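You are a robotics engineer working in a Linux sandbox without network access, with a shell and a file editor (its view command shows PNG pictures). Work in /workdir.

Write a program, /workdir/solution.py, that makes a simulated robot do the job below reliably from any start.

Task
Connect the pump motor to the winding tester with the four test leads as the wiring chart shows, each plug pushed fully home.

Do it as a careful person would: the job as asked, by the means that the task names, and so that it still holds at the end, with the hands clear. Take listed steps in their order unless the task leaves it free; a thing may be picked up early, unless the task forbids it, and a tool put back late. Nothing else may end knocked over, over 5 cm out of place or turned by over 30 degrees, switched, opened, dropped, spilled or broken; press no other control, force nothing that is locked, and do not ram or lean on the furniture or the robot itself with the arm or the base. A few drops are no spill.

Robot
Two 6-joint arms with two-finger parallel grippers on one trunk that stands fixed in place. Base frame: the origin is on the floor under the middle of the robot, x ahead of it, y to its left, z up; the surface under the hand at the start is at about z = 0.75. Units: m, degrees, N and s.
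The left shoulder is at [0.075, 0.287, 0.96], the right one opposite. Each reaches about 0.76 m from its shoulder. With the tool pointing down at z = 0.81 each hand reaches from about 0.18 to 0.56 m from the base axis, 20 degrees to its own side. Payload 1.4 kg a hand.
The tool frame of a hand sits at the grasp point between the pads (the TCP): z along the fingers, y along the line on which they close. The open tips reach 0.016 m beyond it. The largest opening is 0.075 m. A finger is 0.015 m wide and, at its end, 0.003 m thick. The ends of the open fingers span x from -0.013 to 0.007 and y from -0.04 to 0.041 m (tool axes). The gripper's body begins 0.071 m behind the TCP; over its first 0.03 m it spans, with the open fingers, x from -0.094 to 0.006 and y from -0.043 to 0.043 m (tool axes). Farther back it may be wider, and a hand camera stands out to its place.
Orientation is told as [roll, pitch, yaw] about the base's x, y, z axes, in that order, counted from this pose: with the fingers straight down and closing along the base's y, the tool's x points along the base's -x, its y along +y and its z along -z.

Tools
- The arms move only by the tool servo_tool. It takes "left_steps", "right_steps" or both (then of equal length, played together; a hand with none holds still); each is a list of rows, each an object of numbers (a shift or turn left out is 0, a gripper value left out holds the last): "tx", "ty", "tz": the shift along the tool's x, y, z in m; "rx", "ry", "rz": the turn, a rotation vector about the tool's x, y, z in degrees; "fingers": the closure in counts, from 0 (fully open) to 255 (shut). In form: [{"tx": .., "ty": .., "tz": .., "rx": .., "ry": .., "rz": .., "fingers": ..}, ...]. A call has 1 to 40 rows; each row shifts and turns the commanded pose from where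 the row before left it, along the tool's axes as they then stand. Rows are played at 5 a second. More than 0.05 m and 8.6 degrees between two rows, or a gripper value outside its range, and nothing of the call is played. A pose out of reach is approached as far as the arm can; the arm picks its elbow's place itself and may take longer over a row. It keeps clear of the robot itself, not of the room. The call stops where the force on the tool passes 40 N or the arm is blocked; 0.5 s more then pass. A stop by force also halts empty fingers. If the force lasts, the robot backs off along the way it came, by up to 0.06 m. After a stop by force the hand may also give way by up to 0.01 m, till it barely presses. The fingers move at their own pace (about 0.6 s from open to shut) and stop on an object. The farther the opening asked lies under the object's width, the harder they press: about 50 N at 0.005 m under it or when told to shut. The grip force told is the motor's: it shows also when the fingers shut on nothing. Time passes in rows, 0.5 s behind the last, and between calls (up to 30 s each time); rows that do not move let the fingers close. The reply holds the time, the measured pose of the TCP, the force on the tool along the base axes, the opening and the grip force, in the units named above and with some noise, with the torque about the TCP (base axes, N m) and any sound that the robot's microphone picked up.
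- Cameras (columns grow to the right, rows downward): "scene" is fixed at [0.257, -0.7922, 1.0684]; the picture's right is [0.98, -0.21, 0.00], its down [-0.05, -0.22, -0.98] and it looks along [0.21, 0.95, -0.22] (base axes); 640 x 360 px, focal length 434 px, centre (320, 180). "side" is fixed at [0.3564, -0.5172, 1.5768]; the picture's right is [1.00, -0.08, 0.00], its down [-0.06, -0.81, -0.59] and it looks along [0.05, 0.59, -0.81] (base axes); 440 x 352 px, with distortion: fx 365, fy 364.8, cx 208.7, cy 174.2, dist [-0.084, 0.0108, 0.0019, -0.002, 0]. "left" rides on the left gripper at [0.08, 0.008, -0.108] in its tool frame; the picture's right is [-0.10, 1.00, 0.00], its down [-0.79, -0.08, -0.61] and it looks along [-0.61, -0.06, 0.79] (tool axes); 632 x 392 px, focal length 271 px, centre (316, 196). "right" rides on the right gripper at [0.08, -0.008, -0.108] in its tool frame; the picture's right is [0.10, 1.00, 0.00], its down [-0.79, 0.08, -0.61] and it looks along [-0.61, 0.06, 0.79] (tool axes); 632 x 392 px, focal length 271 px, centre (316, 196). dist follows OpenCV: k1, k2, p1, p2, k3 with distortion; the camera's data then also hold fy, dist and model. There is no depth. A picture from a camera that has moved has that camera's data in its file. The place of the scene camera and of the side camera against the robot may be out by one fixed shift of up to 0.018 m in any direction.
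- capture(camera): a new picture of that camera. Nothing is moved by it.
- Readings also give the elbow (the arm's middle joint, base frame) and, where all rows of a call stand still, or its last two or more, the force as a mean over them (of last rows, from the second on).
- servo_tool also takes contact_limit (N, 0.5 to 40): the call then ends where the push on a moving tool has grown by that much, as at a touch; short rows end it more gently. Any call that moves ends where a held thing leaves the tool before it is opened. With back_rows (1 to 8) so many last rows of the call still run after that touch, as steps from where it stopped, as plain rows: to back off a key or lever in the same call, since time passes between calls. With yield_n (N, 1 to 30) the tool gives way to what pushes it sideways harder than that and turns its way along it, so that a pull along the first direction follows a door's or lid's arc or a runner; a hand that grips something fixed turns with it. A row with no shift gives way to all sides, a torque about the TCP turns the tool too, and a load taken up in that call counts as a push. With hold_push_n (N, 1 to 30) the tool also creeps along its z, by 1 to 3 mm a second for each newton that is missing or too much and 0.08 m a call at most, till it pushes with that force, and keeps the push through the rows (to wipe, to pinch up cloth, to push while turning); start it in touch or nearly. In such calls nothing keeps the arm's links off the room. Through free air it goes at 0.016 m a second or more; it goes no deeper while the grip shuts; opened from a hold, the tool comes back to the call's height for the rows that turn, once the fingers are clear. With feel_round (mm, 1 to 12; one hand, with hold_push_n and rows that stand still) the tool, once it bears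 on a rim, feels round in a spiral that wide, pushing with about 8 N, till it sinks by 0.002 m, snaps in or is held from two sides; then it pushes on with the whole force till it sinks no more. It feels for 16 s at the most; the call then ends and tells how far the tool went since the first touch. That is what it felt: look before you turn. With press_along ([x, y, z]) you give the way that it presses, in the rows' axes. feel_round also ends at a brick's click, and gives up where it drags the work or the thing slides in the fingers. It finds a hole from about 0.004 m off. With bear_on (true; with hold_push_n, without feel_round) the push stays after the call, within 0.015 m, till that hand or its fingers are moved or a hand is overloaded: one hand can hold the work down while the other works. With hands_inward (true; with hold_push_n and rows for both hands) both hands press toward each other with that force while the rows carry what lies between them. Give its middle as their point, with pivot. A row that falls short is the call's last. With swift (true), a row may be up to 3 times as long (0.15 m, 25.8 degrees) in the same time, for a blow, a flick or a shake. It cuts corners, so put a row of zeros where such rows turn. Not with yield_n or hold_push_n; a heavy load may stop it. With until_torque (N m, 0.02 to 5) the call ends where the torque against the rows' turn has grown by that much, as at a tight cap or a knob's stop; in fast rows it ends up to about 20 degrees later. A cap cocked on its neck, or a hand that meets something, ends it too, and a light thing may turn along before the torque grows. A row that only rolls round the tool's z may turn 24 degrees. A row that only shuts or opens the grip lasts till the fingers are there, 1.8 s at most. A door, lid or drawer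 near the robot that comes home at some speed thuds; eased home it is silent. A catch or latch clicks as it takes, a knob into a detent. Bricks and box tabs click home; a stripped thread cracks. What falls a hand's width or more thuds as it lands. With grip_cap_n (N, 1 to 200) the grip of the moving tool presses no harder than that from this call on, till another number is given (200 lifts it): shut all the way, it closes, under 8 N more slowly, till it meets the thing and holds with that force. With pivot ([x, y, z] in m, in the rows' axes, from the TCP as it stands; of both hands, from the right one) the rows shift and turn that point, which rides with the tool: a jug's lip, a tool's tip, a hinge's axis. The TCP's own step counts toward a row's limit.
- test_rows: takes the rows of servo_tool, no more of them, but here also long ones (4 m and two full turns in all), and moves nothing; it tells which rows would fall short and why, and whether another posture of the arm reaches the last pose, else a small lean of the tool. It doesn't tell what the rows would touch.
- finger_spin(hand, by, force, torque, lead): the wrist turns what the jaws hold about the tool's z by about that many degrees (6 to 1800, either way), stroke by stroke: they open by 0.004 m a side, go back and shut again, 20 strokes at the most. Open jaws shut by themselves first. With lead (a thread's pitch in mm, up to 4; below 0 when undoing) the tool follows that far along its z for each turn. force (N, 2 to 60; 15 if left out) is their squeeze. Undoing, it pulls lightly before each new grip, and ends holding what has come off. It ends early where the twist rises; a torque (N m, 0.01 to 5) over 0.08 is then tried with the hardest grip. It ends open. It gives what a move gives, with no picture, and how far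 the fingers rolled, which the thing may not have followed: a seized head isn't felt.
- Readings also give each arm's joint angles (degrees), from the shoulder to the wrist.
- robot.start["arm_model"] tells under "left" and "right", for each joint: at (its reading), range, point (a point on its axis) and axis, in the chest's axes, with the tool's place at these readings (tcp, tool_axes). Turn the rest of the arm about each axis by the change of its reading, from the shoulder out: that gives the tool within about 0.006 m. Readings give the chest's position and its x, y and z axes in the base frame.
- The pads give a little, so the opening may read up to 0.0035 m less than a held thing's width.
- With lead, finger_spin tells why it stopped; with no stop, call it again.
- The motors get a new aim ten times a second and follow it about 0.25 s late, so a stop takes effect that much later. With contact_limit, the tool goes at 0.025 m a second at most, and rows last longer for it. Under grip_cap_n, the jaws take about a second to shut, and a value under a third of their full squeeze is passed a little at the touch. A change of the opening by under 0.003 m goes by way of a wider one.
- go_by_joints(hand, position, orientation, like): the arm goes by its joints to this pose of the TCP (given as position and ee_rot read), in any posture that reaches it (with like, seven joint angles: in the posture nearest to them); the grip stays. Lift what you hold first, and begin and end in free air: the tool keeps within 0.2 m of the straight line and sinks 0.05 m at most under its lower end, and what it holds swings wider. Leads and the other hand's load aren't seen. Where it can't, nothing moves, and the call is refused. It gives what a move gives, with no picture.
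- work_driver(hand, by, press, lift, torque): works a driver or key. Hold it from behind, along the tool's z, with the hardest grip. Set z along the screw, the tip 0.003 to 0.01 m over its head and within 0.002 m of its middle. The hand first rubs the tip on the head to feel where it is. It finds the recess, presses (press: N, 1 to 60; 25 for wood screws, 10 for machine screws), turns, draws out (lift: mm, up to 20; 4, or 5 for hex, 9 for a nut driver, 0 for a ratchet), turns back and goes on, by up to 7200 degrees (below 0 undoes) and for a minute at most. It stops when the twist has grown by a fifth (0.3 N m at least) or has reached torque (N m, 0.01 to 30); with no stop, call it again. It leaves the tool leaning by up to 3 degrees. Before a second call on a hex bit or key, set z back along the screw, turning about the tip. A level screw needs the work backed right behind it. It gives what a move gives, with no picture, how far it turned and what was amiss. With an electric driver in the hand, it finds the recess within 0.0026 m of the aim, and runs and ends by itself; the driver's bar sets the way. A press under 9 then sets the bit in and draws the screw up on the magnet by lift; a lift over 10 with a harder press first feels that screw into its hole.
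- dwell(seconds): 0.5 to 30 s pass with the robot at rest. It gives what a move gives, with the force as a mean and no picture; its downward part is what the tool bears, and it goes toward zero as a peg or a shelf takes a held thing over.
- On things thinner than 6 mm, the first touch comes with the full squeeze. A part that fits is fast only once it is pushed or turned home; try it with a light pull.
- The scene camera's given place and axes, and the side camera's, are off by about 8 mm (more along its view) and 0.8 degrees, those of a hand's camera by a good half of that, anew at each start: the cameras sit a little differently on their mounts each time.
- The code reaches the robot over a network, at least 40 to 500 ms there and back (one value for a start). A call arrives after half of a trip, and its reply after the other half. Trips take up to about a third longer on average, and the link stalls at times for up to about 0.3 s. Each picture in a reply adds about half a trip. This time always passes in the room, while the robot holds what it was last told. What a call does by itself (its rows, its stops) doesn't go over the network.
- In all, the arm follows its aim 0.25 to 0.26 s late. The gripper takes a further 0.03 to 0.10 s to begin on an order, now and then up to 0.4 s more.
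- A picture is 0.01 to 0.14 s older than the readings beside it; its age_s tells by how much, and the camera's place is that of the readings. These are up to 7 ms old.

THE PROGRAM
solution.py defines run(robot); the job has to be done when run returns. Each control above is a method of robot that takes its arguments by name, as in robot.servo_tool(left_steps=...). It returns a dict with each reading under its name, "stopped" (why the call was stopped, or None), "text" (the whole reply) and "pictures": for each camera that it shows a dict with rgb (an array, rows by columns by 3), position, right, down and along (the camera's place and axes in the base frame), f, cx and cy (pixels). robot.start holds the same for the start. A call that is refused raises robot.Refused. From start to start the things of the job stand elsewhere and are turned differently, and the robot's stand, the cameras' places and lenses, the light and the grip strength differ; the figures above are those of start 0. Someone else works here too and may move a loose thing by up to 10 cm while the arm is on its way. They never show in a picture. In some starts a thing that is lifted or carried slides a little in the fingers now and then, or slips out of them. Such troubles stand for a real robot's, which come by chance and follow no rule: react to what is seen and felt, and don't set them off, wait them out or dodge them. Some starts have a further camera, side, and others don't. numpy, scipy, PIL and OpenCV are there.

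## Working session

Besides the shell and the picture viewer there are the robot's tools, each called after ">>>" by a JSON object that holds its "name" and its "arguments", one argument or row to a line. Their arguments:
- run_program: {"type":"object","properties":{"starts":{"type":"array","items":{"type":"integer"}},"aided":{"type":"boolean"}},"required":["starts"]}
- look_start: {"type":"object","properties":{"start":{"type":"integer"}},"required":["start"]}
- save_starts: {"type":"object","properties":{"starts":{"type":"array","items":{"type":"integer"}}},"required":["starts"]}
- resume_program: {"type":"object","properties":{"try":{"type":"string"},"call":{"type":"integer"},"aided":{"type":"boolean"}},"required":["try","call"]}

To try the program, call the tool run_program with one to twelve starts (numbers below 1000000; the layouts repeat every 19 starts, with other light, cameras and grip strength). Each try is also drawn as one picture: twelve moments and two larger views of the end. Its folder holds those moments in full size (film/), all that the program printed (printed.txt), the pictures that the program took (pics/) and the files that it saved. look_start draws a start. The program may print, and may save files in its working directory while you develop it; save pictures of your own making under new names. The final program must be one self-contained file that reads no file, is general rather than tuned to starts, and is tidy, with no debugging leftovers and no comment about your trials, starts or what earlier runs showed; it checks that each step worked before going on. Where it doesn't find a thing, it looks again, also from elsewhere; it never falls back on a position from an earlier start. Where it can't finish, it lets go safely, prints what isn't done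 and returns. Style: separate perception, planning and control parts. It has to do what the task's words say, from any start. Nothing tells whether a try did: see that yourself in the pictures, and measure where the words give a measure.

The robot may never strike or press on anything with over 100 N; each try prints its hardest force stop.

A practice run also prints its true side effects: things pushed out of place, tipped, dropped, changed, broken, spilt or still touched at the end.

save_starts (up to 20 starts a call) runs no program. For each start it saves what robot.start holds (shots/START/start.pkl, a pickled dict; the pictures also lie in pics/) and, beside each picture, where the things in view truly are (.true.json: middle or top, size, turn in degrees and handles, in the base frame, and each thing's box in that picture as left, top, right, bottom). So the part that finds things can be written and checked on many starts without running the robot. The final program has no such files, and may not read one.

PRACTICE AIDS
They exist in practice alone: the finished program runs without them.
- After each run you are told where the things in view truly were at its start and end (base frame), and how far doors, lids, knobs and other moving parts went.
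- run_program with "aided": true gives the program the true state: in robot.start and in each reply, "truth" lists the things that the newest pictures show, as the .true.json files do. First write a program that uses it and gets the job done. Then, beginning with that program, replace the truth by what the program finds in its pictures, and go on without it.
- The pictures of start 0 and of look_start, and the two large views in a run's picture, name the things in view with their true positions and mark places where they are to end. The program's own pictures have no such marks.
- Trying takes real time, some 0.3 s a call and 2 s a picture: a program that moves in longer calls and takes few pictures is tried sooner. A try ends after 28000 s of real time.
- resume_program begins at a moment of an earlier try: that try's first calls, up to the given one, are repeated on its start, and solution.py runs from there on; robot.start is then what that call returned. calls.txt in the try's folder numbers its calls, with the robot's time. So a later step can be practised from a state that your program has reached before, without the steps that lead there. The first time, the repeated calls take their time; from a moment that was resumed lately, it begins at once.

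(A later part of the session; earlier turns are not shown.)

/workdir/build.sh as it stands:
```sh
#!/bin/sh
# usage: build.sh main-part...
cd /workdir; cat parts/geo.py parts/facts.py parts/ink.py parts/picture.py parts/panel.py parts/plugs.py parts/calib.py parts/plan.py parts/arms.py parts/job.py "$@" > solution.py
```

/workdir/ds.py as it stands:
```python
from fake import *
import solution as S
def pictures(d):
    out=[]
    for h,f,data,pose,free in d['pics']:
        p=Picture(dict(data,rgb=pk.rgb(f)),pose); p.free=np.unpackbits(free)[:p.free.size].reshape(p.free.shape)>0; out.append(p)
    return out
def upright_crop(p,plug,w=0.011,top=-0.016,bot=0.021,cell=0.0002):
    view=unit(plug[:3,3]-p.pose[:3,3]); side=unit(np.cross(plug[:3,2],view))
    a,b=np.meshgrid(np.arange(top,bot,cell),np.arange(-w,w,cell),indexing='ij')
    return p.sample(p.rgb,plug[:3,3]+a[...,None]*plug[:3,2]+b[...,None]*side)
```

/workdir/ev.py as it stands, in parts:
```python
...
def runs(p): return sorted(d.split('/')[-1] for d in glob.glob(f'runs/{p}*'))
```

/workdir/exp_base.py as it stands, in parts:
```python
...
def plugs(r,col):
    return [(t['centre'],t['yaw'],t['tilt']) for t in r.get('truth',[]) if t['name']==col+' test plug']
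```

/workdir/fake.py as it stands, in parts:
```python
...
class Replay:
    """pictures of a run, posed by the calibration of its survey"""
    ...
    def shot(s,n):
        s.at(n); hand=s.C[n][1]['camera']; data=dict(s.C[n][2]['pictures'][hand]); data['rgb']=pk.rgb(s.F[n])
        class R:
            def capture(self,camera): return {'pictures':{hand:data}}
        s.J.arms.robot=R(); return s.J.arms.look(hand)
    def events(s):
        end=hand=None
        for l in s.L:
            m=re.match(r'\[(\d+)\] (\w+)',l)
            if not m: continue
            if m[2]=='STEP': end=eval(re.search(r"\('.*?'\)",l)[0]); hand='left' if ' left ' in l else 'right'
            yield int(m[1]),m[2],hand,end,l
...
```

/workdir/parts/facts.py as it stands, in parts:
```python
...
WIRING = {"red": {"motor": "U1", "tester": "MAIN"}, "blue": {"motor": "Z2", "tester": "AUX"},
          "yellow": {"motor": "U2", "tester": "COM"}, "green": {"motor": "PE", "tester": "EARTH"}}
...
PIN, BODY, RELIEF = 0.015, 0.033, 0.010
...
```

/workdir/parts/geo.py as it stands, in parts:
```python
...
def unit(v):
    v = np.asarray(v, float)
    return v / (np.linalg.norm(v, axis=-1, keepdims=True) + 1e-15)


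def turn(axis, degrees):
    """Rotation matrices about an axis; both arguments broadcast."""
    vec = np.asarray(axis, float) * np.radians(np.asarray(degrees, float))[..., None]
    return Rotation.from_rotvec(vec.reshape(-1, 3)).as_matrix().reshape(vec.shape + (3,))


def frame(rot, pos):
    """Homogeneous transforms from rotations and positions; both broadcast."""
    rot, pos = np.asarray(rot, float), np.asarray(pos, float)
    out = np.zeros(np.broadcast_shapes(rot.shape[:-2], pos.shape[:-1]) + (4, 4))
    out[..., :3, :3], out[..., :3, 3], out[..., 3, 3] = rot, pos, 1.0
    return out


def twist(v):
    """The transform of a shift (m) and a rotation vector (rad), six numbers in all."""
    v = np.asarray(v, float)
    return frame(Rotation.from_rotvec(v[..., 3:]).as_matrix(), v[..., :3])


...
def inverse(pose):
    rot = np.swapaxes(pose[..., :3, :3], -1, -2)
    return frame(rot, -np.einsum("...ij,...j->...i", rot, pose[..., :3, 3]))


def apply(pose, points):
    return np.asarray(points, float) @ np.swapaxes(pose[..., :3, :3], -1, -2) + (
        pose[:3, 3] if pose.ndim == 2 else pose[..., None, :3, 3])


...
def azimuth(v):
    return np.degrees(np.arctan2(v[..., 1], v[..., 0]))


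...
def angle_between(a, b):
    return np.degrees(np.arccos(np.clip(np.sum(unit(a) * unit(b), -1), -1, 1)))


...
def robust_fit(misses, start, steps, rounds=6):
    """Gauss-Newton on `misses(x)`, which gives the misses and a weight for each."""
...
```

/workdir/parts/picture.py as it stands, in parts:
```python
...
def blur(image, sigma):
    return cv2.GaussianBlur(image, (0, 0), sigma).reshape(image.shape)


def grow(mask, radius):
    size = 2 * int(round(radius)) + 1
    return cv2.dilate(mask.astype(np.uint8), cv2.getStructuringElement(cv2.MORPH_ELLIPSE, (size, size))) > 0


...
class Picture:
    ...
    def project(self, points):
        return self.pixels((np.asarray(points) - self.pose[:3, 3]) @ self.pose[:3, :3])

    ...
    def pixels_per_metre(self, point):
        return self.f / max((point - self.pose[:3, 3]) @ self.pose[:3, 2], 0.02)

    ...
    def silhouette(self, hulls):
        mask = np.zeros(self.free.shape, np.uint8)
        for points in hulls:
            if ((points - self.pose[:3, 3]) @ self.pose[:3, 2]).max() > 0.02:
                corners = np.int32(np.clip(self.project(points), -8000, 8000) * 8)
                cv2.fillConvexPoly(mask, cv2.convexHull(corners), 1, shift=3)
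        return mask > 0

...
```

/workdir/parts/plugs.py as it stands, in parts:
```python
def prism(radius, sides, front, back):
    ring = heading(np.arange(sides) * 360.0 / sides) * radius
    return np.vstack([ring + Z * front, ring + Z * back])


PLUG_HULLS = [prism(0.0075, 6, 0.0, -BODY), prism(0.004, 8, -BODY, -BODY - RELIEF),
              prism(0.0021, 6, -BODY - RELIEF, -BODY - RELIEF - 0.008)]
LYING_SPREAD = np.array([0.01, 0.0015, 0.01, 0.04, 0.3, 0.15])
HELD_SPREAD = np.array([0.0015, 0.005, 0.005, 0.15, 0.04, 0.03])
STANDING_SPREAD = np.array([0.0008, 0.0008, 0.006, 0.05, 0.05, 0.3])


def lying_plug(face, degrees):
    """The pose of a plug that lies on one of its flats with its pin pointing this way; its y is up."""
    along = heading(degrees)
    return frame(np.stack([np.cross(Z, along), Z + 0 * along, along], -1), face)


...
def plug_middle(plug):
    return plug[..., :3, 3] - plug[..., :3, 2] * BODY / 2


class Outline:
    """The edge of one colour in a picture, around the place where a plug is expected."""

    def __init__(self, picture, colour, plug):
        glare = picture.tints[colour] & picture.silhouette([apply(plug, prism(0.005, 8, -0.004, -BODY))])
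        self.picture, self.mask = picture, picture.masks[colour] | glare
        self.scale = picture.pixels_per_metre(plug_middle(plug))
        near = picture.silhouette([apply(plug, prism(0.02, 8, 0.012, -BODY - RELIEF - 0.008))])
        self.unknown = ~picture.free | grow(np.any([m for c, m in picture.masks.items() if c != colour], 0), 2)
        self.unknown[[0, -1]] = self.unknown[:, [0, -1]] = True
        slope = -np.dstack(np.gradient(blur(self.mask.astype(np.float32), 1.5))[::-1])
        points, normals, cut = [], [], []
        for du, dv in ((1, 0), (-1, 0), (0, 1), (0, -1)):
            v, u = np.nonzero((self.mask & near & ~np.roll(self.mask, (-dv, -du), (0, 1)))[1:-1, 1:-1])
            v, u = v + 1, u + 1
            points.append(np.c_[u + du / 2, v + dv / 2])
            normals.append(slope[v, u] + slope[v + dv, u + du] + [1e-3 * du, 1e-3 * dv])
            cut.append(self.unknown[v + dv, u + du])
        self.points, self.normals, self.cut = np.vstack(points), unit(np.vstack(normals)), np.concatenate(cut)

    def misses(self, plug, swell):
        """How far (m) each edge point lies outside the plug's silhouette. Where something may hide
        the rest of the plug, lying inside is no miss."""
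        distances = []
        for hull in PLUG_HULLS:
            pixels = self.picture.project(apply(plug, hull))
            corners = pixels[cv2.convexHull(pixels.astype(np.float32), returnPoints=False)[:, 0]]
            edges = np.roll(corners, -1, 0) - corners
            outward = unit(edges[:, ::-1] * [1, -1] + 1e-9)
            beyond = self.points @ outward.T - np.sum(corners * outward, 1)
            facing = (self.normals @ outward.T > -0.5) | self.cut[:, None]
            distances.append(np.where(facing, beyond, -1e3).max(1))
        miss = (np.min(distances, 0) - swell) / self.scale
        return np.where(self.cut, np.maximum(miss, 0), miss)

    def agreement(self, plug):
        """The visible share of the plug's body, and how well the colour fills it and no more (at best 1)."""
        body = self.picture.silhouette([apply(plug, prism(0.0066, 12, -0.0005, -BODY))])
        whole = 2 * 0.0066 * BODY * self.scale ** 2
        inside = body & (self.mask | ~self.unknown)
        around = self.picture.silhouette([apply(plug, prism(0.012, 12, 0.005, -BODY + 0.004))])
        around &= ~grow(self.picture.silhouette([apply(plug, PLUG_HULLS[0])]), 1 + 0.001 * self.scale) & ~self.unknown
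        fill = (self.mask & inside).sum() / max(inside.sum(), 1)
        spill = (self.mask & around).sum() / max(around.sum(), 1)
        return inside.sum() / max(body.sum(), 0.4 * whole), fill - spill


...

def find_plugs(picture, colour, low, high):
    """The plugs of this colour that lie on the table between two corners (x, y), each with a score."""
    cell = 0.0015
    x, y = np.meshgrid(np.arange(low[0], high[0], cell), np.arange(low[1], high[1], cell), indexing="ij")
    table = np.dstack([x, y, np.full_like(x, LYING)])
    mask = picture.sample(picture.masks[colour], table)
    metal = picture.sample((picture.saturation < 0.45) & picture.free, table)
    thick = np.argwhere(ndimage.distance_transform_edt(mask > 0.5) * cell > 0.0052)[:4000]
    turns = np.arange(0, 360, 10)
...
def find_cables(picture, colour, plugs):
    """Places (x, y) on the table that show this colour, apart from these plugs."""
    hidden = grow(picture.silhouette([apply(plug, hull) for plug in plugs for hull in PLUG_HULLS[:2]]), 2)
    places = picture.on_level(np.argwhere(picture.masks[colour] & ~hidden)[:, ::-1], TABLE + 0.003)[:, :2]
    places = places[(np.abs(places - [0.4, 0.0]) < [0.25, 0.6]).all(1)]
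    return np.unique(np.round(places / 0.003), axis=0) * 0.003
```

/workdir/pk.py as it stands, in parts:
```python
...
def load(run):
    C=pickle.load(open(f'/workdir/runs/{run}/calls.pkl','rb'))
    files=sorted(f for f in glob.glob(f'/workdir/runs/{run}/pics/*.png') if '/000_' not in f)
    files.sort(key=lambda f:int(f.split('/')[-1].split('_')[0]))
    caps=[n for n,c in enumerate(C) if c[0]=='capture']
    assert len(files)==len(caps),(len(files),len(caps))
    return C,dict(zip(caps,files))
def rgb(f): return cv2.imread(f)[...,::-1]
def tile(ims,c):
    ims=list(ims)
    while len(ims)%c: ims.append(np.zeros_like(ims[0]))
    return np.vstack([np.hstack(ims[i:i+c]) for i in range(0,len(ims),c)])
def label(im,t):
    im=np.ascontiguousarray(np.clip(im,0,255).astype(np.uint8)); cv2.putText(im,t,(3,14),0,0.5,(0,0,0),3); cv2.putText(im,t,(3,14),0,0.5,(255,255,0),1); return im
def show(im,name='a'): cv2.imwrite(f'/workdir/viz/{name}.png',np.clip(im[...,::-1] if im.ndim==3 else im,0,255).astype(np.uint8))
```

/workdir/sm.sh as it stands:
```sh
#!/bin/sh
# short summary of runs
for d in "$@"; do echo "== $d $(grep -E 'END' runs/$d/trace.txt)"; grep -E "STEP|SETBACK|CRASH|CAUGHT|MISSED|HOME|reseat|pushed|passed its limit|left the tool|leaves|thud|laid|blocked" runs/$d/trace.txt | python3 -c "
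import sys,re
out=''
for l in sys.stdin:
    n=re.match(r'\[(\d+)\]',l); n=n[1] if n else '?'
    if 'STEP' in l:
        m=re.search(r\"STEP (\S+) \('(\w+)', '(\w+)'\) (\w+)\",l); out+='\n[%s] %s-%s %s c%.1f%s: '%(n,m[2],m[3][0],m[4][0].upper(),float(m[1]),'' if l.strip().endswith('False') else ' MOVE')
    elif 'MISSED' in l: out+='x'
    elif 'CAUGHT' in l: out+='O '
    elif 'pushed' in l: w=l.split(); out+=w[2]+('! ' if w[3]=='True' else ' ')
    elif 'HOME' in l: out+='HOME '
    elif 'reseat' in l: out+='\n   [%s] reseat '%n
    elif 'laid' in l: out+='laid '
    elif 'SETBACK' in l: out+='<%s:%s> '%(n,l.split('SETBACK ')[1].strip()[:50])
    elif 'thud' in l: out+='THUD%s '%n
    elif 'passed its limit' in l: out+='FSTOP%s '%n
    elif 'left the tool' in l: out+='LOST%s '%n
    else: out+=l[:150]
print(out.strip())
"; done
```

```bash
cd /workdir && cat > t40.py <<'EOF'
import pickle,numpy as np,ev
np.set_printoptions(precision=1,suppress=True,linewidth=200,sign=' ',floatmode='fixed')
D=pickle.load(open('ds012.pkl','rb')); R=pickle.load(open('t38.pkl','rb'))
for i,(d,r) in enumerate(zip(D,R)):
    if d['kind']=='high' or d['run'][-3:]=='103':
        print(f"{i} {d['run'][-3:]} {d['n']:3d} {d['kind']:4s} {d['end'][0][0]}{d['end'][1][0]}{d['hand'][0]} w{d['width']*1000:.1f} hold{r[1]} ag{np.round(100*r[2]).astype(int)} truetilt {d['tilt']} tooltilt {np.degrees(np.arccos(-(d['tool']@d['hold'])[2,2])):.0f}".replace('[ ','[').replace('  ',' '))
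EOF
python3 t40.py; ./sm.sh 012_start103
```

```text
0 100 36 high rml w13.6 hold[-0.0 2.1 -0.3] ag[97 99 31 99] truetilt 2 tooltilt 0
4 100 74 high rtl w13.6 hold[0.1 0.8 -0.6] ag[ 98 100  38  99] truetilt 1 tooltilt 0
8 100 109 high yml w14.0 hold[0.1 2.7 0.7] ag[ 99 100  33 100] truetilt 2 tooltilt 0
12 101 35 high rmr w13.6 hold[0.2 1.1 -1.3] ag[96 98 34 99] truetilt 3 tooltilt 1
16 101 78 high yml w13.6 hold[0.1 1.1 -1.6] ag[ 99 100  35  99] truetilt 3 tooltilt 1
24 101 171 high rtl w13.6 hold[0.2 2.3 -0.9] ag[ 97  99  37 100] truetilt 2 tooltilt 0
28 102 79 high yml w14.1 hold[-0.1 1.7 -0.7] ag[ 99 100  33  97] truetilt 2 tooltilt 1
32 102 112 high rml w13.7 hold[-0.2 0.5 -2.2] ag[97 99 30 92] truetilt 3 tooltilt 1
36 102 147 high rtl w13.7 hold[-0.1 1.7 0.8] ag[ 97 100  40 100] truetilt 1 tooltilt 1
40 103 103 high rmr w12.2 hold[-0.1 2.5 -1.6] ag[96 98 50 86] truetilt 1 tooltilt 1
41 103 127 high rmr w13.4 hold[0.6 3.3 -0.0] ag[98 82 42 88] truetilt 13 tooltilt 1
42 103 171 high yml w12.2 hold[-0.2 -2.1 0.9] ag[ 73 100  39  89] truetilt 3 tooltilt 1
43 103 174 low yml w12.2 hold[-0.0 -1.0 1.2] ag[ 74 100  37  97] truetilt 3 tooltilt 1
44 103 180 dip yml w12.2 hold[-0.2 -1.2 1.1] ag[74 92 38 88] truetilt 6 tooltilt 5
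45 103 186 end yml w12.2 hold[-0.0 -1.5 3.6] ag[77 49 40 86] truetilt 7 tooltilt 4
46 103 207 high rmr w12.2 hold[-0.1 1.7 0.9] ag[97 99 44 93] truetilt 3 tooltilt 1
47 103 210 low rmr w12.2 hold[-0.0 1.8 10.2] ag[99 68 69 43] truetilt 2 tooltilt 2
48 103 216 dip rmr w12.2 hold[-3.4 3.4 -0.2] ag[92 60 37 71] truetilt 25 tooltilt 23
49 103 219 low rmr w12.2 hold[-0.2 1.1 9.4] ag[83 32 51 70] truetilt 25 tooltilt 22
50 103 225 dip rmr w12.2 hold[-0.6 2.2 13.8] ag[99 56 63 61] truetilt 31 tooltilt 28
51 103 228 low rmr w12.2 hold[-0.5 2.6 11.4] ag[96 53 57 65] truetilt 30 tooltilt 27
52 103 234 dip rmr w12.2 hold[0.1 0.8 3.1] ag[97 76 41 65] truetilt 10 tooltilt 8
53 103 237 low rmr w12.2 hold[-0.1 2.2 1.2] ag[96 98 38 81] truetilt 10 tooltilt 8
54 103 243 dip rmr w12.2 hold[0.0 0.2 1.8] ag[97 87 41 65] truetilt 6 tooltilt 4
55 103 246 low rmr w12.2 hold[-0.0 1.1 5.9] ag[98 78 53 48] truetilt 6 tooltilt 3
56 103 251 dip rmr w12.2 hold[0.1 1.0 2.1] ag[98 85 49 79] truetilt 6 tooltilt 9
57 103 254 low rmr w12.2 hold[-0.1 1.6 6.2] ag[98 75 60 60] truetilt 6 tooltilt 9
58 103 259 dip rmr w12.2 hold[0.1 0.9 1.8] ag[97 85 47 79] truetilt 6 tooltilt 9
59 103 262 low rmr w12.2 hold[-0.0 1.3 6.8] ag[98 75 62 62] truetilt 6 tooltilt 9
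60 103 266 dip rmr w12.2 hold[0.1 -0.2 2.9] ag[98 81 49 77] truetilt 6 tooltilt 9
61 103 273 end rmr w12.2 hold[-0.4 1.1 7.1] ag[82 87 59 68] truetilt 4 tooltilt 6
62 103 355 high rtr w13.8 hold[0.2 -0.1 0.4] ag[ 98 100  33 100] truetilt 2 tooltilt 1
63 103 358 low rtr w13.8 hold[0.1 -0.2 0.3] ag[ 98 100  33  99] truetilt 1 tooltilt 1
64 103 363 dip rtr w13.8 hold[0.2 0.2 0.2] ag[ 98 100  32 100] truetilt 3 tooltilt 3
65 103 368 end rtr w13.8 hold[0.1 0.3 -0.1] ag[ 98 100  35  98] truetilt 4 tooltilt 4
66 104 80 high yml w13.7 hold[-0.0 0.4 -0.4] ag[ 98 100  40  97] truetilt 3 tooltilt 1
70 104 125 high rml w13.7 hold[0.0 1.1 -0.9] ag[ 97 100  35  98] truetilt 2 tooltilt 1
76 104 170 high rtl w13.7 hold[0.1 -0.0 -1.2] ag[97 99 20 99] truetilt 2 tooltilt 1
82 105 150 high ymr w13.6 hold[0.1 0.2 -0.1] ag[99 99 36 99] truetilt 1 tooltilt 0
86 105 199 high rmr w13.2 hold[-0.0 1.7 1.7] ag[97 98 40 98] truetilt 1 tooltilt 1
90 105 433 high rtr w11.9 hold[0.1 0.8 0.5] ag[94 97 47 99] truetilt 3 tooltilt 0
94 106 36 high rml w13.6 hold[0.0 2.0 0.7] ag[ 97 100  29  99] truetilt 1 tooltilt 1
98 106 73 high rtl w13.6 hold[0.1 0.9 -0.4] ag[ 98 100  38  96] truetilt 1 tooltilt 1
104 106 115 high yml w13.6 hold[-0.1 1.8 0.2] ag[100 100  44  99] truetilt 2 tooltilt 1
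108 107 36 high rml w13.3 hold[-0.3 -0.1 -1.1] ag[95 98 33 74] truetilt 2 tooltilt 1
112 107 217 high rtr w13.7 hold[-0.0 -1.7 0.9] ag[ 96 100  41  89] truetilt 2 tooltilt 1
116 107 253 high yml w13.7 hold[0.4 0.6 2.4] ag[98 99 44 98] truetilt 2 tooltilt 1
122 108 35 high rml w13.8 hold[0.3 0.9 1.1] ag[ 97 100  40  98] truetilt 2 tooltilt 1
126 108 77 high rml w13.8 hold[0.2 0.9 -0.3] ag[95 99 38 99] truetilt 1 tooltilt 1
132 108 123 high yml w13.8 hold[0.4 1.4 1.8] ag[100 100  54  99] truetilt 2 tooltilt 1
136 109 35 high rml w13.8 hold[0.2 2.7 2.9] ag[ 98 100  35 100] truetilt 4 tooltilt 1
140 109 115 high rtl w13.8 hold[0.1 0.4 0.3] ag[ 99 100  38  99] truetilt 2 tooltilt 1
146 109 155 high yml w14.1 hold[-0.1 1.2 0.7] ag[ 99  99  31 100] truetilt 1 tooltilt 1
150 110 79 high yml w14.1 hold[-0.1 0.8 0.7] ag[100 100  39  94] truetilt 2 tooltilt 1
156 110 133 high rml w13.7 hold[-0.1 1.0 0.7] ag[ 99 100  40  94] truetilt 2 tooltilt 1
160 110 168 high rtl w13.7 hold[-0.2 0.6 1.3] ag[ 98 100  40  99] truetilt 2 tooltilt 1
164 111 36 high rml w13.6 hold[-0.2 -0.9 0.6] ag[98 99 38 98] truetilt 4 tooltilt 1
174 111 95 high rtl w13.6 hold[-0.2 0.1 -0.4] ag[ 99 100  22  97] truetilt 2 tooltilt 1
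178 111 159 high yml w12.1 hold[-0.1 2.4 0.7] ag[99 97 39 96] truetilt 1 tooltilt 1
== 012_start103 [374] END 1735.2627 74.5622
[23] red-m L c0.9: <30:a finger came down on something> 
[35] red-m L c1.9: <42:a finger came down on something> 
[47] red-t L c0.8: <54:a finger came down on something> 
[59] red-t L c1.3: <65:a finger came down on something> 
[70] yellow-m R c0.0: <76:a finger came down on something> 
[81] yellow-m R c1.0: <86:a finger came down on something> 
[91] red-m R c2.8: <105:the plug sits badly in the fingers> laid 
[114] red-m R c2.0: <129:the plug sits badly in the fingers> laid 
[138] red-t R c2.2: <143:a finger came down on something> 
[148] red-t R c3.7: <153:a finger came down on something> 
[158] yellow-m L c6.4: O 10 17 23! HOME 
[195] red-m R c2.0: xxxxxxO 10 17 23 28 HOME 
[282] red-t L c5.0: <287:a finger came down on something> 
[292] red-t L c6.0: <297:a finger came down on something> 
[302] red-t L c6.0: <307:a finger came down on something> 
[312] red-t R c4.1 MOVE: laid 
[327] red-t R c3.5 MOVE: laid 
[343] red-t R c3.3: O 10 17! HOME
```

```bash
cd /workdir && cat t32.py && python3 t32.py 012_start103:103 012_start103:127 012_start103:207 012_start103:210 012_start103:216 012_start103:237 && echo ok
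```

```text
import cv2,glob,sys,pk,numpy as np
ims=[]
for a in sys.argv[1:]:
    r,n=a.split(':'); f=glob.glob(f'runs/{r}/ov_%03d_*.jpg'%int(n))[0]; ims.append(pk.label(pk.rgb(f),a))
w=max(i.shape[1] for i in ims); ims=[np.pad(i,((0,0),(0,w-i.shape[1]),(0,0))) for i in ims]
pk.show(pk.tile(ims,2 if w>500 else 4))
ok
```

View /workdir/viz/a.png

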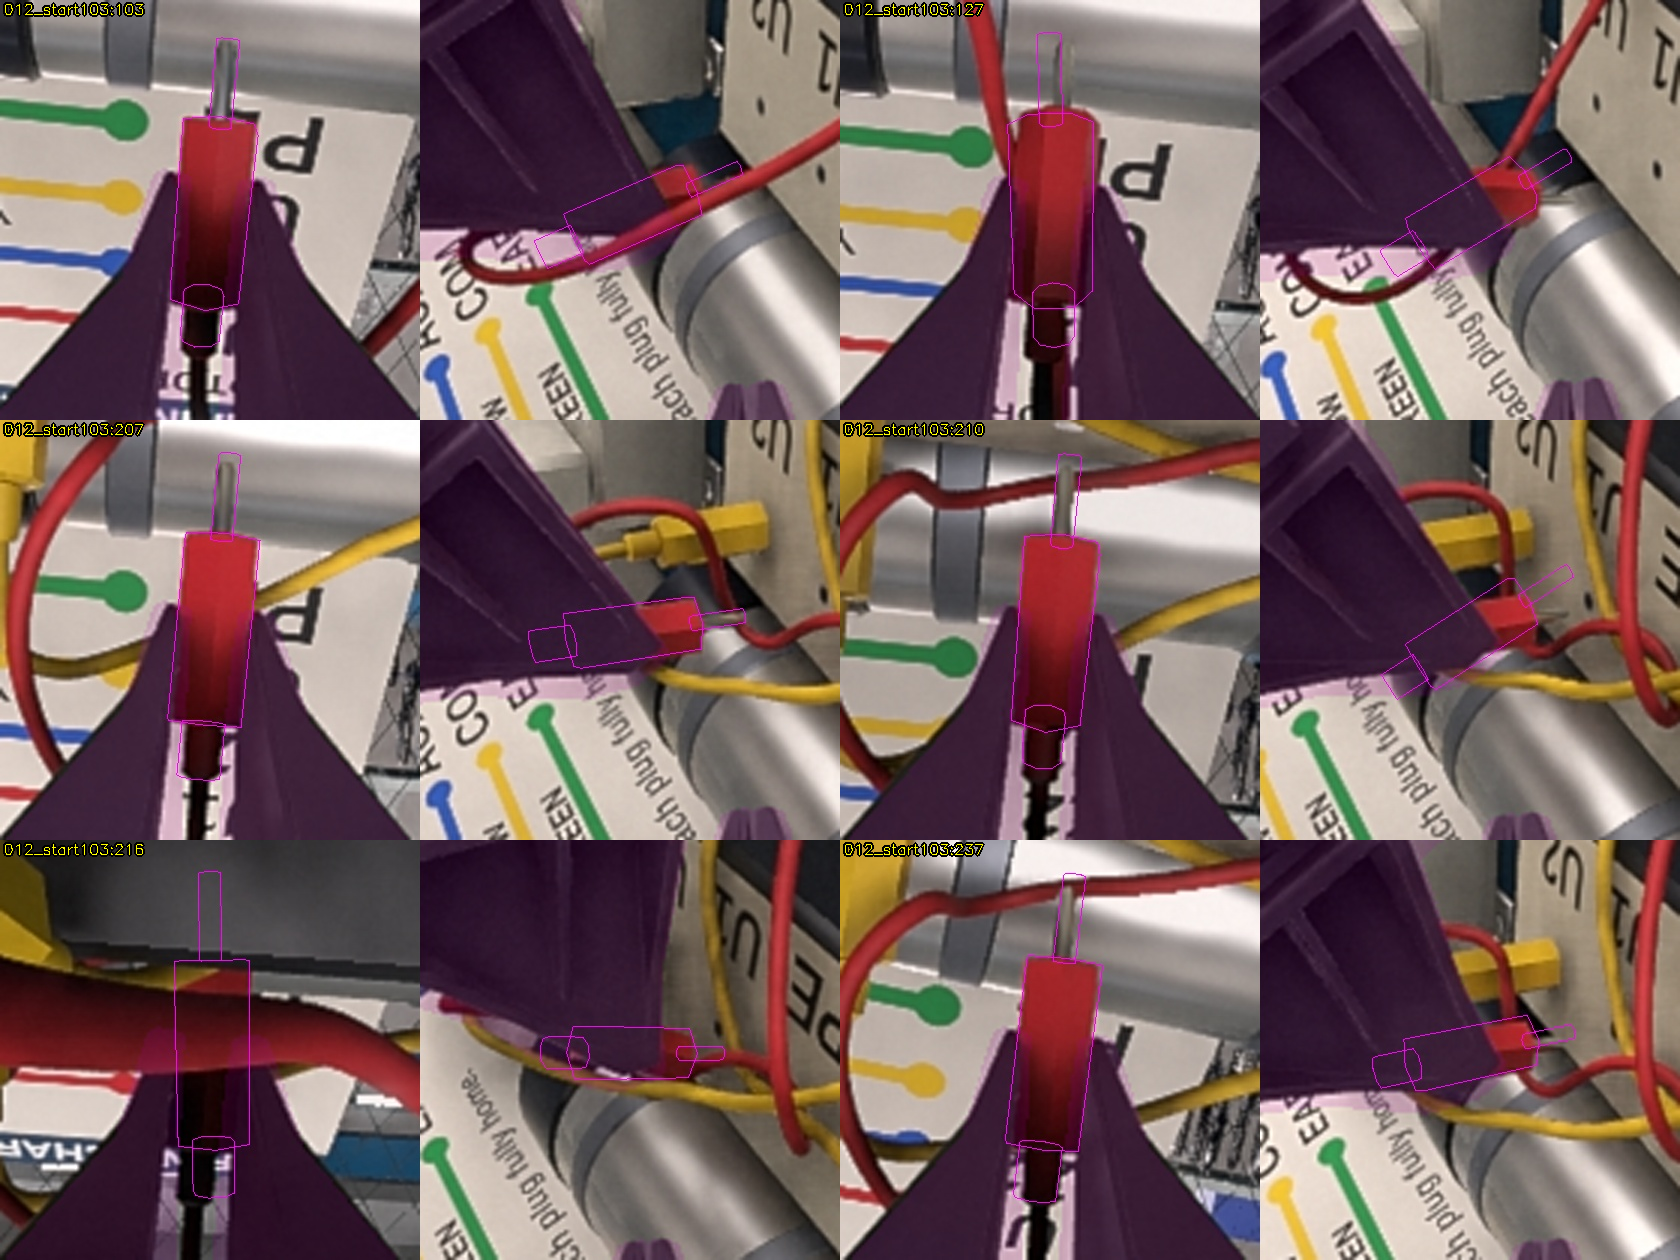

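```bash
cd /workdir && cp -r parts parts_old4 && python3 - <<'EOF'
import re
s=open('parts/plugs.py').read()
a=s.index('class Outline:'); b=s.index('def find_plugs(')
new='''class Outline:
    """The edge of one colour in a picture, around the first `length` of a plug that is expected there.
    Parts as thin as a cable are left out."""

    def __init__(self, picture, colour, plug, length=BODY + RELIEF):
        glare = picture.tints[colour] & picture.silhouette([apply(plug, prism(0.005, 8, -0.004, -BODY))])
        self.picture, self.mask = picture, picture.masks[colour] | glare
        self.scale = picture.pixels_per_metre(plug_middle(plug))
        self.unknown = ~picture.free | grow(np.any([m for c, m in picture.masks.items() if c != colour], 0), 2)
        self.unknown[[0, -1]] = self.unknown[:, [0, -1]] = True
        core = ~grow(~(self.mask | self.unknown), 0.003 * self.scale)
        self.thick = self.mask & grow(core, 0.0042 * self.scale)
        near = self.thick & picture.silhouette([apply(plug, prism(0.02, 8, 0.012, -BODY - RELIEF))])
        slope = -np.dstack(np.gradient(blur(self.mask.astype(np.float32), 1.5))[::-1])
        points, normals, cut = [], [], []
        for du, dv in ((1, 0), (-1, 0), (0, 1), (0, -1)):
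            v, u = np.nonzero((near & ~np.roll(self.mask, (-dv, -du), (0, 1)))[1:-1, 1:-1])
            v, u = v + 1, u + 1
            points.append(np.c_[u + du / 2, v + dv / 2])
            normals.append(slope[v, u] + slope[v + dv, u + du] + [1e-3 * du, 1e-3 * dv])
            cut.append(self.unknown[v + dv, u + du])
        face, rear = picture.project(apply(plug, [0 * Z, -length * Z]))
        front = (np.vstack(points) - rear) @ (face - rear) > 0
        self.points, self.normals = np.vstack(points)[front], unit(np.vstack(normals))[front]
        self.cut = np.concatenate(cut)[front]

    def misses(self, plug, swell, shift):
        """How far (m) each edge point lies outside the plug's silhouette, which is swollen and shifted by
        so many pixels. Where something may hide the rest of the plug, lying inside is no miss."""
        distances = []
        for hull in PLUG_HULLS:
            pixels = self.picture.project(apply(plug, hull)) + shift
            corners = pixels[cv2.convexHull(pixels.astype(np.float32), returnPoints=False)[:, 0]]
            edges = np.roll(corners, -1, 0) - corners
            outward = unit(edges[:, ::-1] * [1, -1] + 1e-9)
            beyond = self.points @ outward.T - np.sum(corners * outward, 1)
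            facing = (self.normals @ outward.T > -0.5) | self.cut[:, None]
            distances.append(np.where(facing, beyond, -1e3).max(1))
        miss = (np.min(distances, 0) - swell) / self.scale
        return np.where(self.cut, np.maximum(miss, 0), miss)

    def agreement(self, plug):
        """The visible share of the plug's body, and how well the colour fills it and no more (at best 1)."""
        body = self.picture.silhouette([apply(plug, prism(0.0066, 12, -0.0005, -BODY))])
        whole = 2 * 0.0066 * BODY * self.scale ** 2
        inside = body & (self.mask | ~self.unknown)
        around = self.picture.silhouette([apply(plug, prism(0.012, 12, 0.005, -BODY + 0.004))])
        around &= ~grow(self.picture.silhouette([apply(plug, PLUG_HULLS[0])]), 1 + 0.001 * self.scale) & ~self.unknown
        fill = (self.mask & inside).sum() / max(inside.sum(), 1)
        spill = (self.thick & around).sum() / max(around.sum(), 1)
        return inside.sum() / max(body.sum(), 0.4 * whole), fill - spill


def fit_plug(pictures, colour, guess, freedom):
    """Fits the plug's silhouette to its colour in the pictures, each of which may be a little out.
    Returns its pose and the agreement with each picture."""
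    outlines = [Outline(picture, colour, guess, freedom.length) for picture in pictures]
    spread = np.concatenate([freedom.spread] + [[0.5, 0.0004 * o.scale, 0.0004 * o.scale] for o in outlines])
    pivot = frame(np.eye(3), -freedom.pivot * Z)

    def pose(x):
        return guess @ pivot @ twist(x[:6]) @ inverse(pivot)

    def misses(x):
        found = np.concatenate([outline.misses(pose(x), own[0], own[1:])
                                for outline, own in zip(outlines, x[6:].reshape(-1, 3))])
        return np.r_[x / spread, found / 0.0012], np.r_[np.ones(len(x)), 1 / (1 + (found / gate) ** 2) ** 2]

    x = np.zeros(len(spread))
    for gate in np.geomspace(freedom.gate, 0.001, 4):
        x = robust_fit(misses, x, np.r_[[1e-5] * 3, [1e-3] * 3, [0.01] * 3 * len(outlines)], rounds=3)
    return pose(x), np.array([outline.agreement(pose(x)) for outline in outlines])


def fit_held_plug(pictures, colour, guess, width):
    """Fits a plug that is gripped over its flats or over its corners."""
    return fit_plug(pictures, colour, guess @ frame(turn(Z, 30.0 if width < 0.0129 else 0.0), 0 * Z), HELD)


'''
s=s[:a]+new+s[b:]
a=s.index('PLUG_HULLS ='); b=s.index('def lying_plug')
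s=s[:a]+'''PLUG_HULLS = [prism(0.0075, 6, 0.0, -BODY), prism(0.004, 8, -BODY, -BODY - RELIEF)]

# How far a plug may be from a guess, along and about its axes through a pivot behind its face;
# how much of its length is matched; and the largest miss that counts at first.
Freedom = namedtuple("Freedom", "spread pivot length gate")
LOOSE = Freedom([0.01, 0.0015, 0.01, 0.04, 0.3, 0.15], BODY / 2, BODY + RELIEF, 0.008)
HELD = Freedom([0.001, 0.003, 0.003, 0.02, 0.015, 0.02], 0.026, 0.018, 0.003)
STANDING = Freedom([0.0008, 0.0008, 0.006, 0.05, 0.05, 0.3], BODY / 2, BODY + RELIEF, 0.006)


'''+s[b:]
s=s.replace('LYING_SPREAD','LOOSE').replace('PLUG_HULLS[:2]','PLUG_HULLS')
open('parts/plugs.py','w').write(s)
j=open('parts/job.py').read().replace('STANDING_SPREAD','STANDING'); open('parts/job.py','w').write(j)
EOF
./build.sh && cat > t41.py <<'EOF'
from ds import *
from multiprocessing import Pool
def one(d):
    P=pictures(d); plug,ag=fit_held_plug(P,d['end'][0],d['tool']@d['hold'],d['width']); rel=inverse(d['tool']@d['hold'])@plug
    err=np.full(3,np.nan) if d['centre'] is None else 1000*(apply(plug,-0.009*Z)-d['socket']+[0,0,{'motor':.001,'tester':.003}[d['end'][1]]]-d['centre'])
    return 1000*(apply(plug,0.015*Z)-d['socket']),1000*rel[:3,3],ag.ravel(),np.degrees(plug[:2,2]),err
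if __name__=='__main__':
    D=pickle.load(open('ds012.pkl','rb'))
    R=Pool(2).map(one,D); pickle.dump(R,open('t38.pkl','wb'))
    np.set_printoptions(precision=2,suppress=True,linewidth=200)
    a=np.array([np.r_[r[4],r[1]] for d,r in zip(D,R) if d['kind'] in('high','low') and d['centre'] is not None]); m=np.median(a,0); print('median',m,'\nsd    ',1.48*np.median(abs(a-m),0),'max',abs(a-m).max(0))
    for d,r in zip(D,R):
        if abs(r[4]-m[:3]).max()>2 or r[2][[1,3]].min()<0.88: print(d['run'][-3:],d['n'],d['kind'],d['tilt'],'err',r[4]-m[:3],'hold',r[1],r[2])
EOF
time python3 t41.py
```

```text
median [ 0.07 -0.08 -1.78  0.06  1.1   0.31] 
sd     [0.51 0.38 0.67 0.22 0.94 1.03] max [1.19 0.83 1.85 0.57 3.17 2.59]
101 51 end 17 err [ 1.45 -2.08 -0.23] hold [ 0.5   2.45 -1.17] [0.88 0.98 0.47 1.  ]
103 186 end 7 err [-1.09 -0.94  0.63] hold [-0.16 -1.62  0.56] [0.73 0.55 0.41 0.89]
103 216 dip 25 err [0.35 0.08 0.76] hold [-0.71  2.12  0.27] [0.84 0.71 0.37 0.98]
103 219 low 25 err [0.9  0.34 0.18] hold [-0.15  1.15  1.37] [0.9  0.82 0.38 0.82]
103 225 dip 31 err [-0.02 -0.94  0.02] hold [-0.16  1.97 -1.45] [0.84 0.32 0.41 0.85]
103 228 low 30 err [0.02 0.2  0.  ] hold [-0.17  2.64  0.91] [0.89 0.22 0.44 0.83]
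103 234 dip 10 err [ 0.01  0.26 -0.3 ] hold [-0.22  1.38  1.08] [0.97 0.99 0.37 0.88]
103 237 low 10 err [-0.44 -0.15  0.32] hold [-0.21  2.28  1.14] [0.96 0.98 0.38 0.87]
103 273 end 4 err [ 0.57 -0.11 -0.36] hold [-0.22  1.    1.29] [0.98 0.89 0.44 0.53]
105 162 end 1 err [-1.93  2.29  1.61] hold [ 0.62  0.53 -0.36] [0.99 0.99 0.35 1.  ]
107 36 high 2 err [ 0.4   0.83 -0.43] hold [-0.3  -0.11 -1.14] [0.95 0.98 0.33 0.73]
107 39 low 2 err [-0.05 -0.15  0.1 ] hold [ 0.05  0.19 -1.27] [0.95 0.97 0.33 0.78]
108 80 low 34 err [-0.59 -0.    0.57] hold [ 0.34  1.04 -0.55] [0.99 0.88 0.52 0.98]
111 174 end 4 err [0.52 0.34 0.79] hold [-0.35  2.21 -0.04] [0.98 0.81 0.39 0.99]
real	0m8.756s
user	0m16.229s
sys	0m0.524s
```

```bash
cd /workdir && cat fake.py pk.py | head -120; cat simflow.py
```

```text
import os; os.environ['OMP_NUM_THREADS']='1'; os.environ['OPENBLAS_NUM_THREADS']='1'
import pickle,sys,numpy as np,time,json,glob
from solution import *
def setup(run='007_start0'):
    C=pickle.load(open(f'runs/{run}/calls.pkl','rb')); st=C[0][2]
    class R: start=st
    J=Job(R)
    line=[l for l in open(f'runs/{run}/trace.txt') if 'survey' in l][0]
    d=eval('['+line.split('survey ')[1].split("} [")[0].rstrip().rstrip('}').replace('} {','},{').replace('array','np.array')+'}]')
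    J.calibration.places,J.calibration.arms=d
    return J


import pk,re
class Replay:
    """pictures of a run, posed by the calibration of its survey"""
    def __init__(s,run):
        s.run=run; s.J=setup(run); s.C,s.F=pk.load(run); s.L=open(f'runs/{run}/trace.txt').read().split('\n')
        P=s.J.calibration.places
        my=np.round(P['motor'][1]/0.05)*0.05; mx=np.round((P['motor'][0]-0.002)/0.05)*0.05+0.002
        s.true={'motor':np.array([mx,my,0.7978]),'tester':np.array([mx+0.0072,my-0.3,0.804])}
    def at(s,n):
        s.J.arms.reading=[c[2] for c in s.C[:n+1] if c[0]!='capture'][-1]
    def shot(s,n):
        s.at(n); hand=s.C[n][1]['camera']; data=dict(s.C[n][2]['pictures'][hand]); data['rgb']=pk.rgb(s.F[n])
        class R:
            def capture(self,camera): return {'pictures':{hand:data}}
        s.J.arms.robot=R(); return s.J.arms.look(hand)
    def events(s):
        end=hand=None
        for l in s.L:
            m=re.match(r'\[(\d+)\] (\w+)',l)
            if not m: continue
            if m[2]=='STEP': end=eval(re.search(r"\('.*?'\)",l)[0]); hand='left' if ' left ' in l else 'right'
            yield int(m[1]),m[2],hand,end,l
    def truth(s,n,end):
        sock=s.true[end[1]]+[0,SOCKET_Y[SOCKETS[end[1]].index(WIRING[end[0]][end[1]])],0]
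        T=[t for t in s.C[n][2].get('truth',[]) if t['name']==end[0]+' test plug']
        if not T: return None
        t=min(T,key=lambda t:np.linalg.norm(np.array(t['centre'])-sock)); return np.array(t['centre'])-sock,t['tilt'],t['yaw']


if __name__=='__main__':
    J=setup(); cal,room=J.calibration,J.room
    for h in HANDS:
        for p in J.SURVEY+J.WIDER_SURVEY+J.LOOKOUTS+[J.REST]:
            q,m=cal.joints(h,mirrored(h,*p)); print(h,p,q.round(),m.round(),np.round(room.clearances(h,q,0.075,(cal.joints(OTHER[h],mirrored(OTHER[h],*p))[0],0.075)),3))
    for my in (0.15,0.2,0.25):
        cal.places['motor'][1]=my; cal.places['tester'][1]=my-0.3; room.plugged=set()
        for end in ENDS:
            for h in HANDS:
                t=time.time(); k,tw=plan_insertion(room,h,USUAL_HOLD,end); o=''
                if np.isfinite(k):
                    s=room.socket(*end); home=upright(USUAL_HOLD,s,tw); q=cal.joints(h,shifted(home,PIN*Z))[0]; w=OTHER[h]
                    v=plan_view(room,w,s,tw+110*SIDE[w],(q,HELD_GAP))
                    if v is not None:
                        e=(v@cal.mount(w))[:3,3]-s-0.015*Z; qw=cal.joints(w,v)[0]
                        r=room.route(w,cal.joints(w,mirrored(w,*J.REST))[0],qw,SHUT_GAP,(cal.joints(h,standoff(home))[0],HELD_GAP))
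                        o=(np.linalg.norm(e).round(2),wrap(azimuth(e)-tw).round(),(90-angle_between(e,Z)).round(),v[:3,3].round(2),np.round(room.clearances(w,qw,SHUT_GAP,(q,HELD_GAP)),3),r and len(r))
                    else: o='NO VIEW'
                print(my,end,h,np.round(k,2),tw.round(),*o,round(time.time()-t,2))
            room.plugged.add(end)
import pickle,glob,re,numpy as np,cv2,json
def load(run):
    C=pickle.load(open(f'/workdir/runs/{run}/calls.pkl','rb'))
    files=sorted(f for f in glob.glob(f'/workdir/runs/{run}/pics/*.png') if '/000_' not in f)
    files.sort(key=lambda f:int(f.split('/')[-1].split('_')[0]))
    caps=[n for n,c in enumerate(C) if c[0]=='capture']
    assert len(files)==len(caps),(len(files),len(caps))
    return C,dict(zip(caps,files))
def rgb(f): return cv2.imread(f)[...,::-1]
def tile(ims,c):
    ims=list(ims)
    while len(ims)%c: ims.append(np.zeros_like(ims[0]))
    return np.vstack([np.hstack(ims[i:i+c]) for i in range(0,len(ims),c)])
def label(im,t):
    im=np.ascontiguousarray(np.clip(im,0,255).astype(np.uint8)); cv2.putText(im,t,(3,14),0,0.5,(0,0,0),3); cv2.putText(im,t,(3,14),0,0.5,(255,255,0),1); return im
def show(im,name='a'): cv2.imwrite(f'/workdir/viz/{name}.png',np.clip(im[...,::-1] if im.ndim==3 else im,0,255).astype(np.uint8))
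"""kinematic stand-in for the robot, to catch errors of flow"""
from fake import *
import solution as S
os.makedirs('/tmp/flow',exist_ok=True)
R=Replay('009_start1'); J=R.J; A=J.arms; st=R.C[0][2]
pic={h:dict(st['pictures'][h]) for h in HANDS}
os.chdir('/tmp/flow')
class Fake:
    class Refused(Exception): pass
    def __init__(s):
        s.pose={h:reported_pose(st,h) for h in HANDS}; s.gap={h:0.075 for h in HANDS}; s.t=0; s.start=st
    def servo_tool(s,**k):
        heard=None
        for h in HANDS:
            rows=k.get(h+'_steps',[]); assert len(rows)<=40
            for r in rows:
                v=np.array([r.get(a,0) for a in ('tx','ty','tz','rx','ry','rz')])
                assert np.linalg.norm(v[:3])<=0.05 and np.linalg.norm(v[3:])<=8.6,v
                s.pose[h]=s.pose[h]@twist(v*np.r_[[1]*3,[np.pi/180]*3])
                if 'fingers' in r: s.gap[h]=0.0135 if r['fingers']==255 else 0.075*(1-r['fingers']/255)
        s.t+=0.8+0.2*max(len(k.get(h+'_steps',[])) for h in HANDS)
        out={'stopped':None,'clock':round(s.t,1),'text':''}
        for h in HANDS:
            p=s.pose[h]
            if s.pushing==h: p=s.keep; out['heard']='snap'
            out.update({h+'_position':p[:3,3].round(4).tolist(),h+'_ee_rot':Rotation.from_matrix(p[:3,:3]@np.diag([-1,1,-1])).as_euler('xyz',degrees=True).tolist(),h+'_finger_gap':s.gap[h],h+'_finger_force':50,h+'_wrist_force':[0,0,0]})
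        return out
    pushing=None
    def capture(s,camera): return {'pictures':{camera:pic[camera]}}
F=Fake(); A.robot=Spy(F); A.reading=st
op=A.push
def push(hand,*a):
    F.pushing=hand; F.keep=reported_pose(A.reading,hand); r=op(hand,*a); F.pushing=None
    trace('cmd offset',1000*(F.pose[hand]-F.keep)[:3,3]); return r
A.push=push
plugs={c:[lying_plug(np.array([0.36+0.06*j,0.12-0.08*i,LYING]),a) for j,a in enumerate((10,150))] for i,c in enumerate(WIRING)}
J.read_table=lambda pics: Layout(plugs,{c:np.zeros((0,2)) for c in WIRING})
J.calibration.fit=lambda:None
J.find_again=lambda h,c,p:p
of=S.fit_held_plug; n=[0]
def fh(pics,c,g,w):
    n[0]+=1
    if n[0]==1: of(pics,c,g,w)
    return (shifted(g,0.005*Z) if n[0]==3 else g),np.ones((2,2))
S.fit_held_plug=fh
S.fit_plug=lambda pics,c,g,sp:(g,np.ones((len(pics),2)))
op2=J.pick
def pick(step):
    op2(step); c=step.end[0]
    plugs[c][:]=[p for p in plugs[c] if p is not step.plug]+([step.spot] if step.spot is not None else [])
J.pick=pick
t=time.time(); J.work(); J.withdraw(); print(len(J.home),F.t,time.time()-t)
J.reseat(ENDS[3]); print('ok')
```

```bash
cd /workdir && cat parts_old4/{geo,facts,ink,picture,panel,plugs}.py > oldp.py && cat > t42.py <<'EOF'
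from fake import *
import oldp, ev
from multiprocessing import Pool
def one(run):
    R=Replay(run); out=[]
    marks=sorted({(n,k) for n,k,*_ in R.events() if k in('hover','STEP')})[:8]
    for n,k in marks:
        for m in ([n] if k=='hover' else [n-1,n]):
            if R.C[m][0]!='capture': continue
            p=R.shot(m); T=[t for t in R.C[m][2]['truth'] if t['name'].endswith('plug') and t['centre'][2]<0.762]
            for c in WIRING:
                r=[]
                for f in (oldp.find_plugs,find_plugs):
                    r.append([x for x in f(p,c,(0.18,-0.5),(0.62,0.5)) if x[1]>0.9])
                out.append((run,m,k,c,r,[t for t in T if t['name'].startswith(c)]))
    return out
if __name__=='__main__':
    O=sum(Pool(2).map(one,ev.runs('012')),[]); pickle.dump(O,open('t42.pkl','wb'))
    np.set_printoptions(precision=2,suppress=True,linewidth=200)
    print('counts',[sum(len(o[4][i]) for o in O) for i in (0,1)],sum(len(o[5]) for o in O))
    d=[]
    for run,m,k,c,r,T in O:
        for a,sa in r[0]:
            b=[x for x,_ in r[1] if np.linalg.norm(plug_middle(x)-plug_middle(a))<0.012]
            if not b: print('lost',run,m,k,c,a[:3,3],sa); continue
            rel=inverse(a)@b[0]; d.append(np.r_[1000*rel[:3,3],np.degrees(rel[0,2])])
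        for b,sb in r[1]:
            if not [x for x,_ in r[0] if np.linalg.norm(plug_middle(x)-plug_middle(b))<0.012]: print('new',run,m,k,c,b[:3,3],sb,[t['centre'] for t in T])
    d=np.array(d); print(np.median(d,0),d.std(0),abs(d).max(0))
    for i in (0,1):
        e=[]
        for run,m,k,c,r,T in O:
            for a,_ in r[i]:
                if T:
                    t=min(T,key=lambda t:np.linalg.norm(np.array(t['centre'])-plug_middle(a)))
                    e.append((k=='hover',(azimuth(a[:3,2])-t['yaw']+45)%90-45))
        e=np.array(e); print(i,[ (np.median(abs(e[e[:,0]==h,1])),np.percentile(abs(e[e[:,0]==h,1]),90)) for h in (0,1)])
EOF
time python3 t42.py
```

```text
counts [850, 861] 1005
lost 012_start100 97 STEP red [ 0.62  0.28  0.76] 0.925000011920929
new 012_start101 65 STEP red [ 0.48  0.06  0.76] 0.9487788776972303 [[0.255, -0.013, 0.756]]
new 012_start101 124 STEP yellow [ 0.56  0.21  0.76] 1.0598506927490234 [[0.406, -0.045, 0.756]]
new 012_start101 124 STEP yellow [ 0.53  0.13  0.76] 0.9101904600094526 [[0.406, -0.045, 0.756]]
new 012_start101 141 STEP yellow [ 0.56  0.21  0.76] 1.1622569330276982 [[0.406, -0.045, 0.756]]
new 012_start105 26 hover yellow [ 0.31 -0.09  0.76] 0.9883064067308804 [[0.324, -0.084, 0.756], [0.361, -0.107, 0.756]]
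lost 012_start106 103 STEP red [ 0.62  0.23  0.76] 0.928784191608429
lost 012_start106 103 STEP green [ 0.48 -0.01  0.76] 0.9285953811611899
new 012_start107 26 hover yellow [ 0.33  0.10  0.76] 1.0499999523162842 [[0.327, 0.112, 0.756], [0.364, 0.135, 0.756]]
new 012_start107 62 hover yellow [ 0.31  0.14  0.76] 1.0927033060981381 [[0.327, 0.112, 0.756], [0.364, 0.135, 0.756]]
new 012_start107 69 STEP yellow [ 0.40  0.22  0.76] 0.9423719447083269 [[0.327, 0.112, 0.756], [0.364, 0.135, 0.756]]
lost 012_start107 81 STEP red [ 0.62  0.29  0.76] 0.9007323980331421
new 012_start109 68 STEP red [ 0.55  0.34  0.76] 0.9448914297840052 [[0.375, 0.104, 0.756]]
new 012_start111 81 STEP red [ 0.55  0.20  0.76] 0.9486002755165099 [[0.319, 0.071, 0.756]]
new 012_start111 117 STEP yellow [ 0.53  0.15  0.76] 1.0147353888709765 [[0.442, 0.033, 0.756], [0.475, 0.06, 0.76]]
new 012_start111 117 STEP yellow [ 0.47  0.05  0.76] 0.9758010329780998 [[0.442, 0.033, 0.756], [0.475, 0.06, 0.76]]
new 012_start111 128 STEP yellow [ 0.47  0.05  0.76] 1.1202267146692044 [[0.442, 0.033, 0.756], [0.474, 0.06, 0.76]]
new 012_start111 129 STEP yellow [ 0.53  0.17  0.76] 0.9330883763066612 [[0.442, 0.033, 0.756], [0.474, 0.06, 0.76]]
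[ 0.01  0.06  0.22  0.05] [ 0.42  0.37  2.57  1.57] [  4.48   1.98  42.87  12.33]
0 [(np.float64(0.8648751609005672), np.float64(2.947320192363614)), (np.float64(0.6433294073161449), np.float64(2.671442014631526))]
1 [(np.float64(0.8586651802430794), np.float64(2.9473618740874516)), (np.float64(0.6065173273560163), np.float64(2.5444729551256615))]
real	0m40.376s
user	1m12.530s
sys	0m4.769s
```

```bash
cd /workdir && cat > t43.py <<'EOF'
from fake import *
O=pickle.load(open('t42.pkl','rb')); ims=[]
def draw(run,m,plugs,lab):
    p=Replay(run).shot(m); c=np.clip(p.project(plug_middle(plugs[0])),[50,50],p.size-50).astype(int)
    im=cv2.resize(p.rgb[c[1]-50:c[1]+50,c[0]-50:c[0]+50],None,fx=4,fy=4,interpolation=cv2.INTER_CUBIC)
    for plug,col in zip(plugs,((255,0,255),(0,255,255))):
        for hull in PLUG_HULLS+[prism(0.002,8,PIN,0)]:
            cv2.polylines(im,[cv2.convexHull(np.int32(((p.project(apply(plug,hull))-c+50)*4+1.5)*8))],True,col,1,cv2.LINE_8,3)
    ims.append(pk.label(im,f'{run[-3:]} {m} {lab}'))
for run,m,k,c,r,T in O:
    for a,sa in r[0]:
        b=[x for x,_ in r[1] if np.linalg.norm(plug_middle(x)-plug_middle(a))<0.012]
        if b and (np.linalg.norm((b[0]-a)[:3,3])>0.0025 or angle_between(a[:3,2],b[0][:3,2])>7) and a[0,3]<0.5: draw(run,m,[b[0],a],'diff')
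    for b,sb in r[1]:
        if b[0,3]<0.5 and not [x for x,_ in r[0] if np.linalg.norm(plug_middle(x)-plug_middle(b))<0.012]: draw(run,m,[b],'new')
print(len(ims)); pk.show(pk.tile(ims[:20],5))
EOF
python3 t43.py
```

```text
36
```

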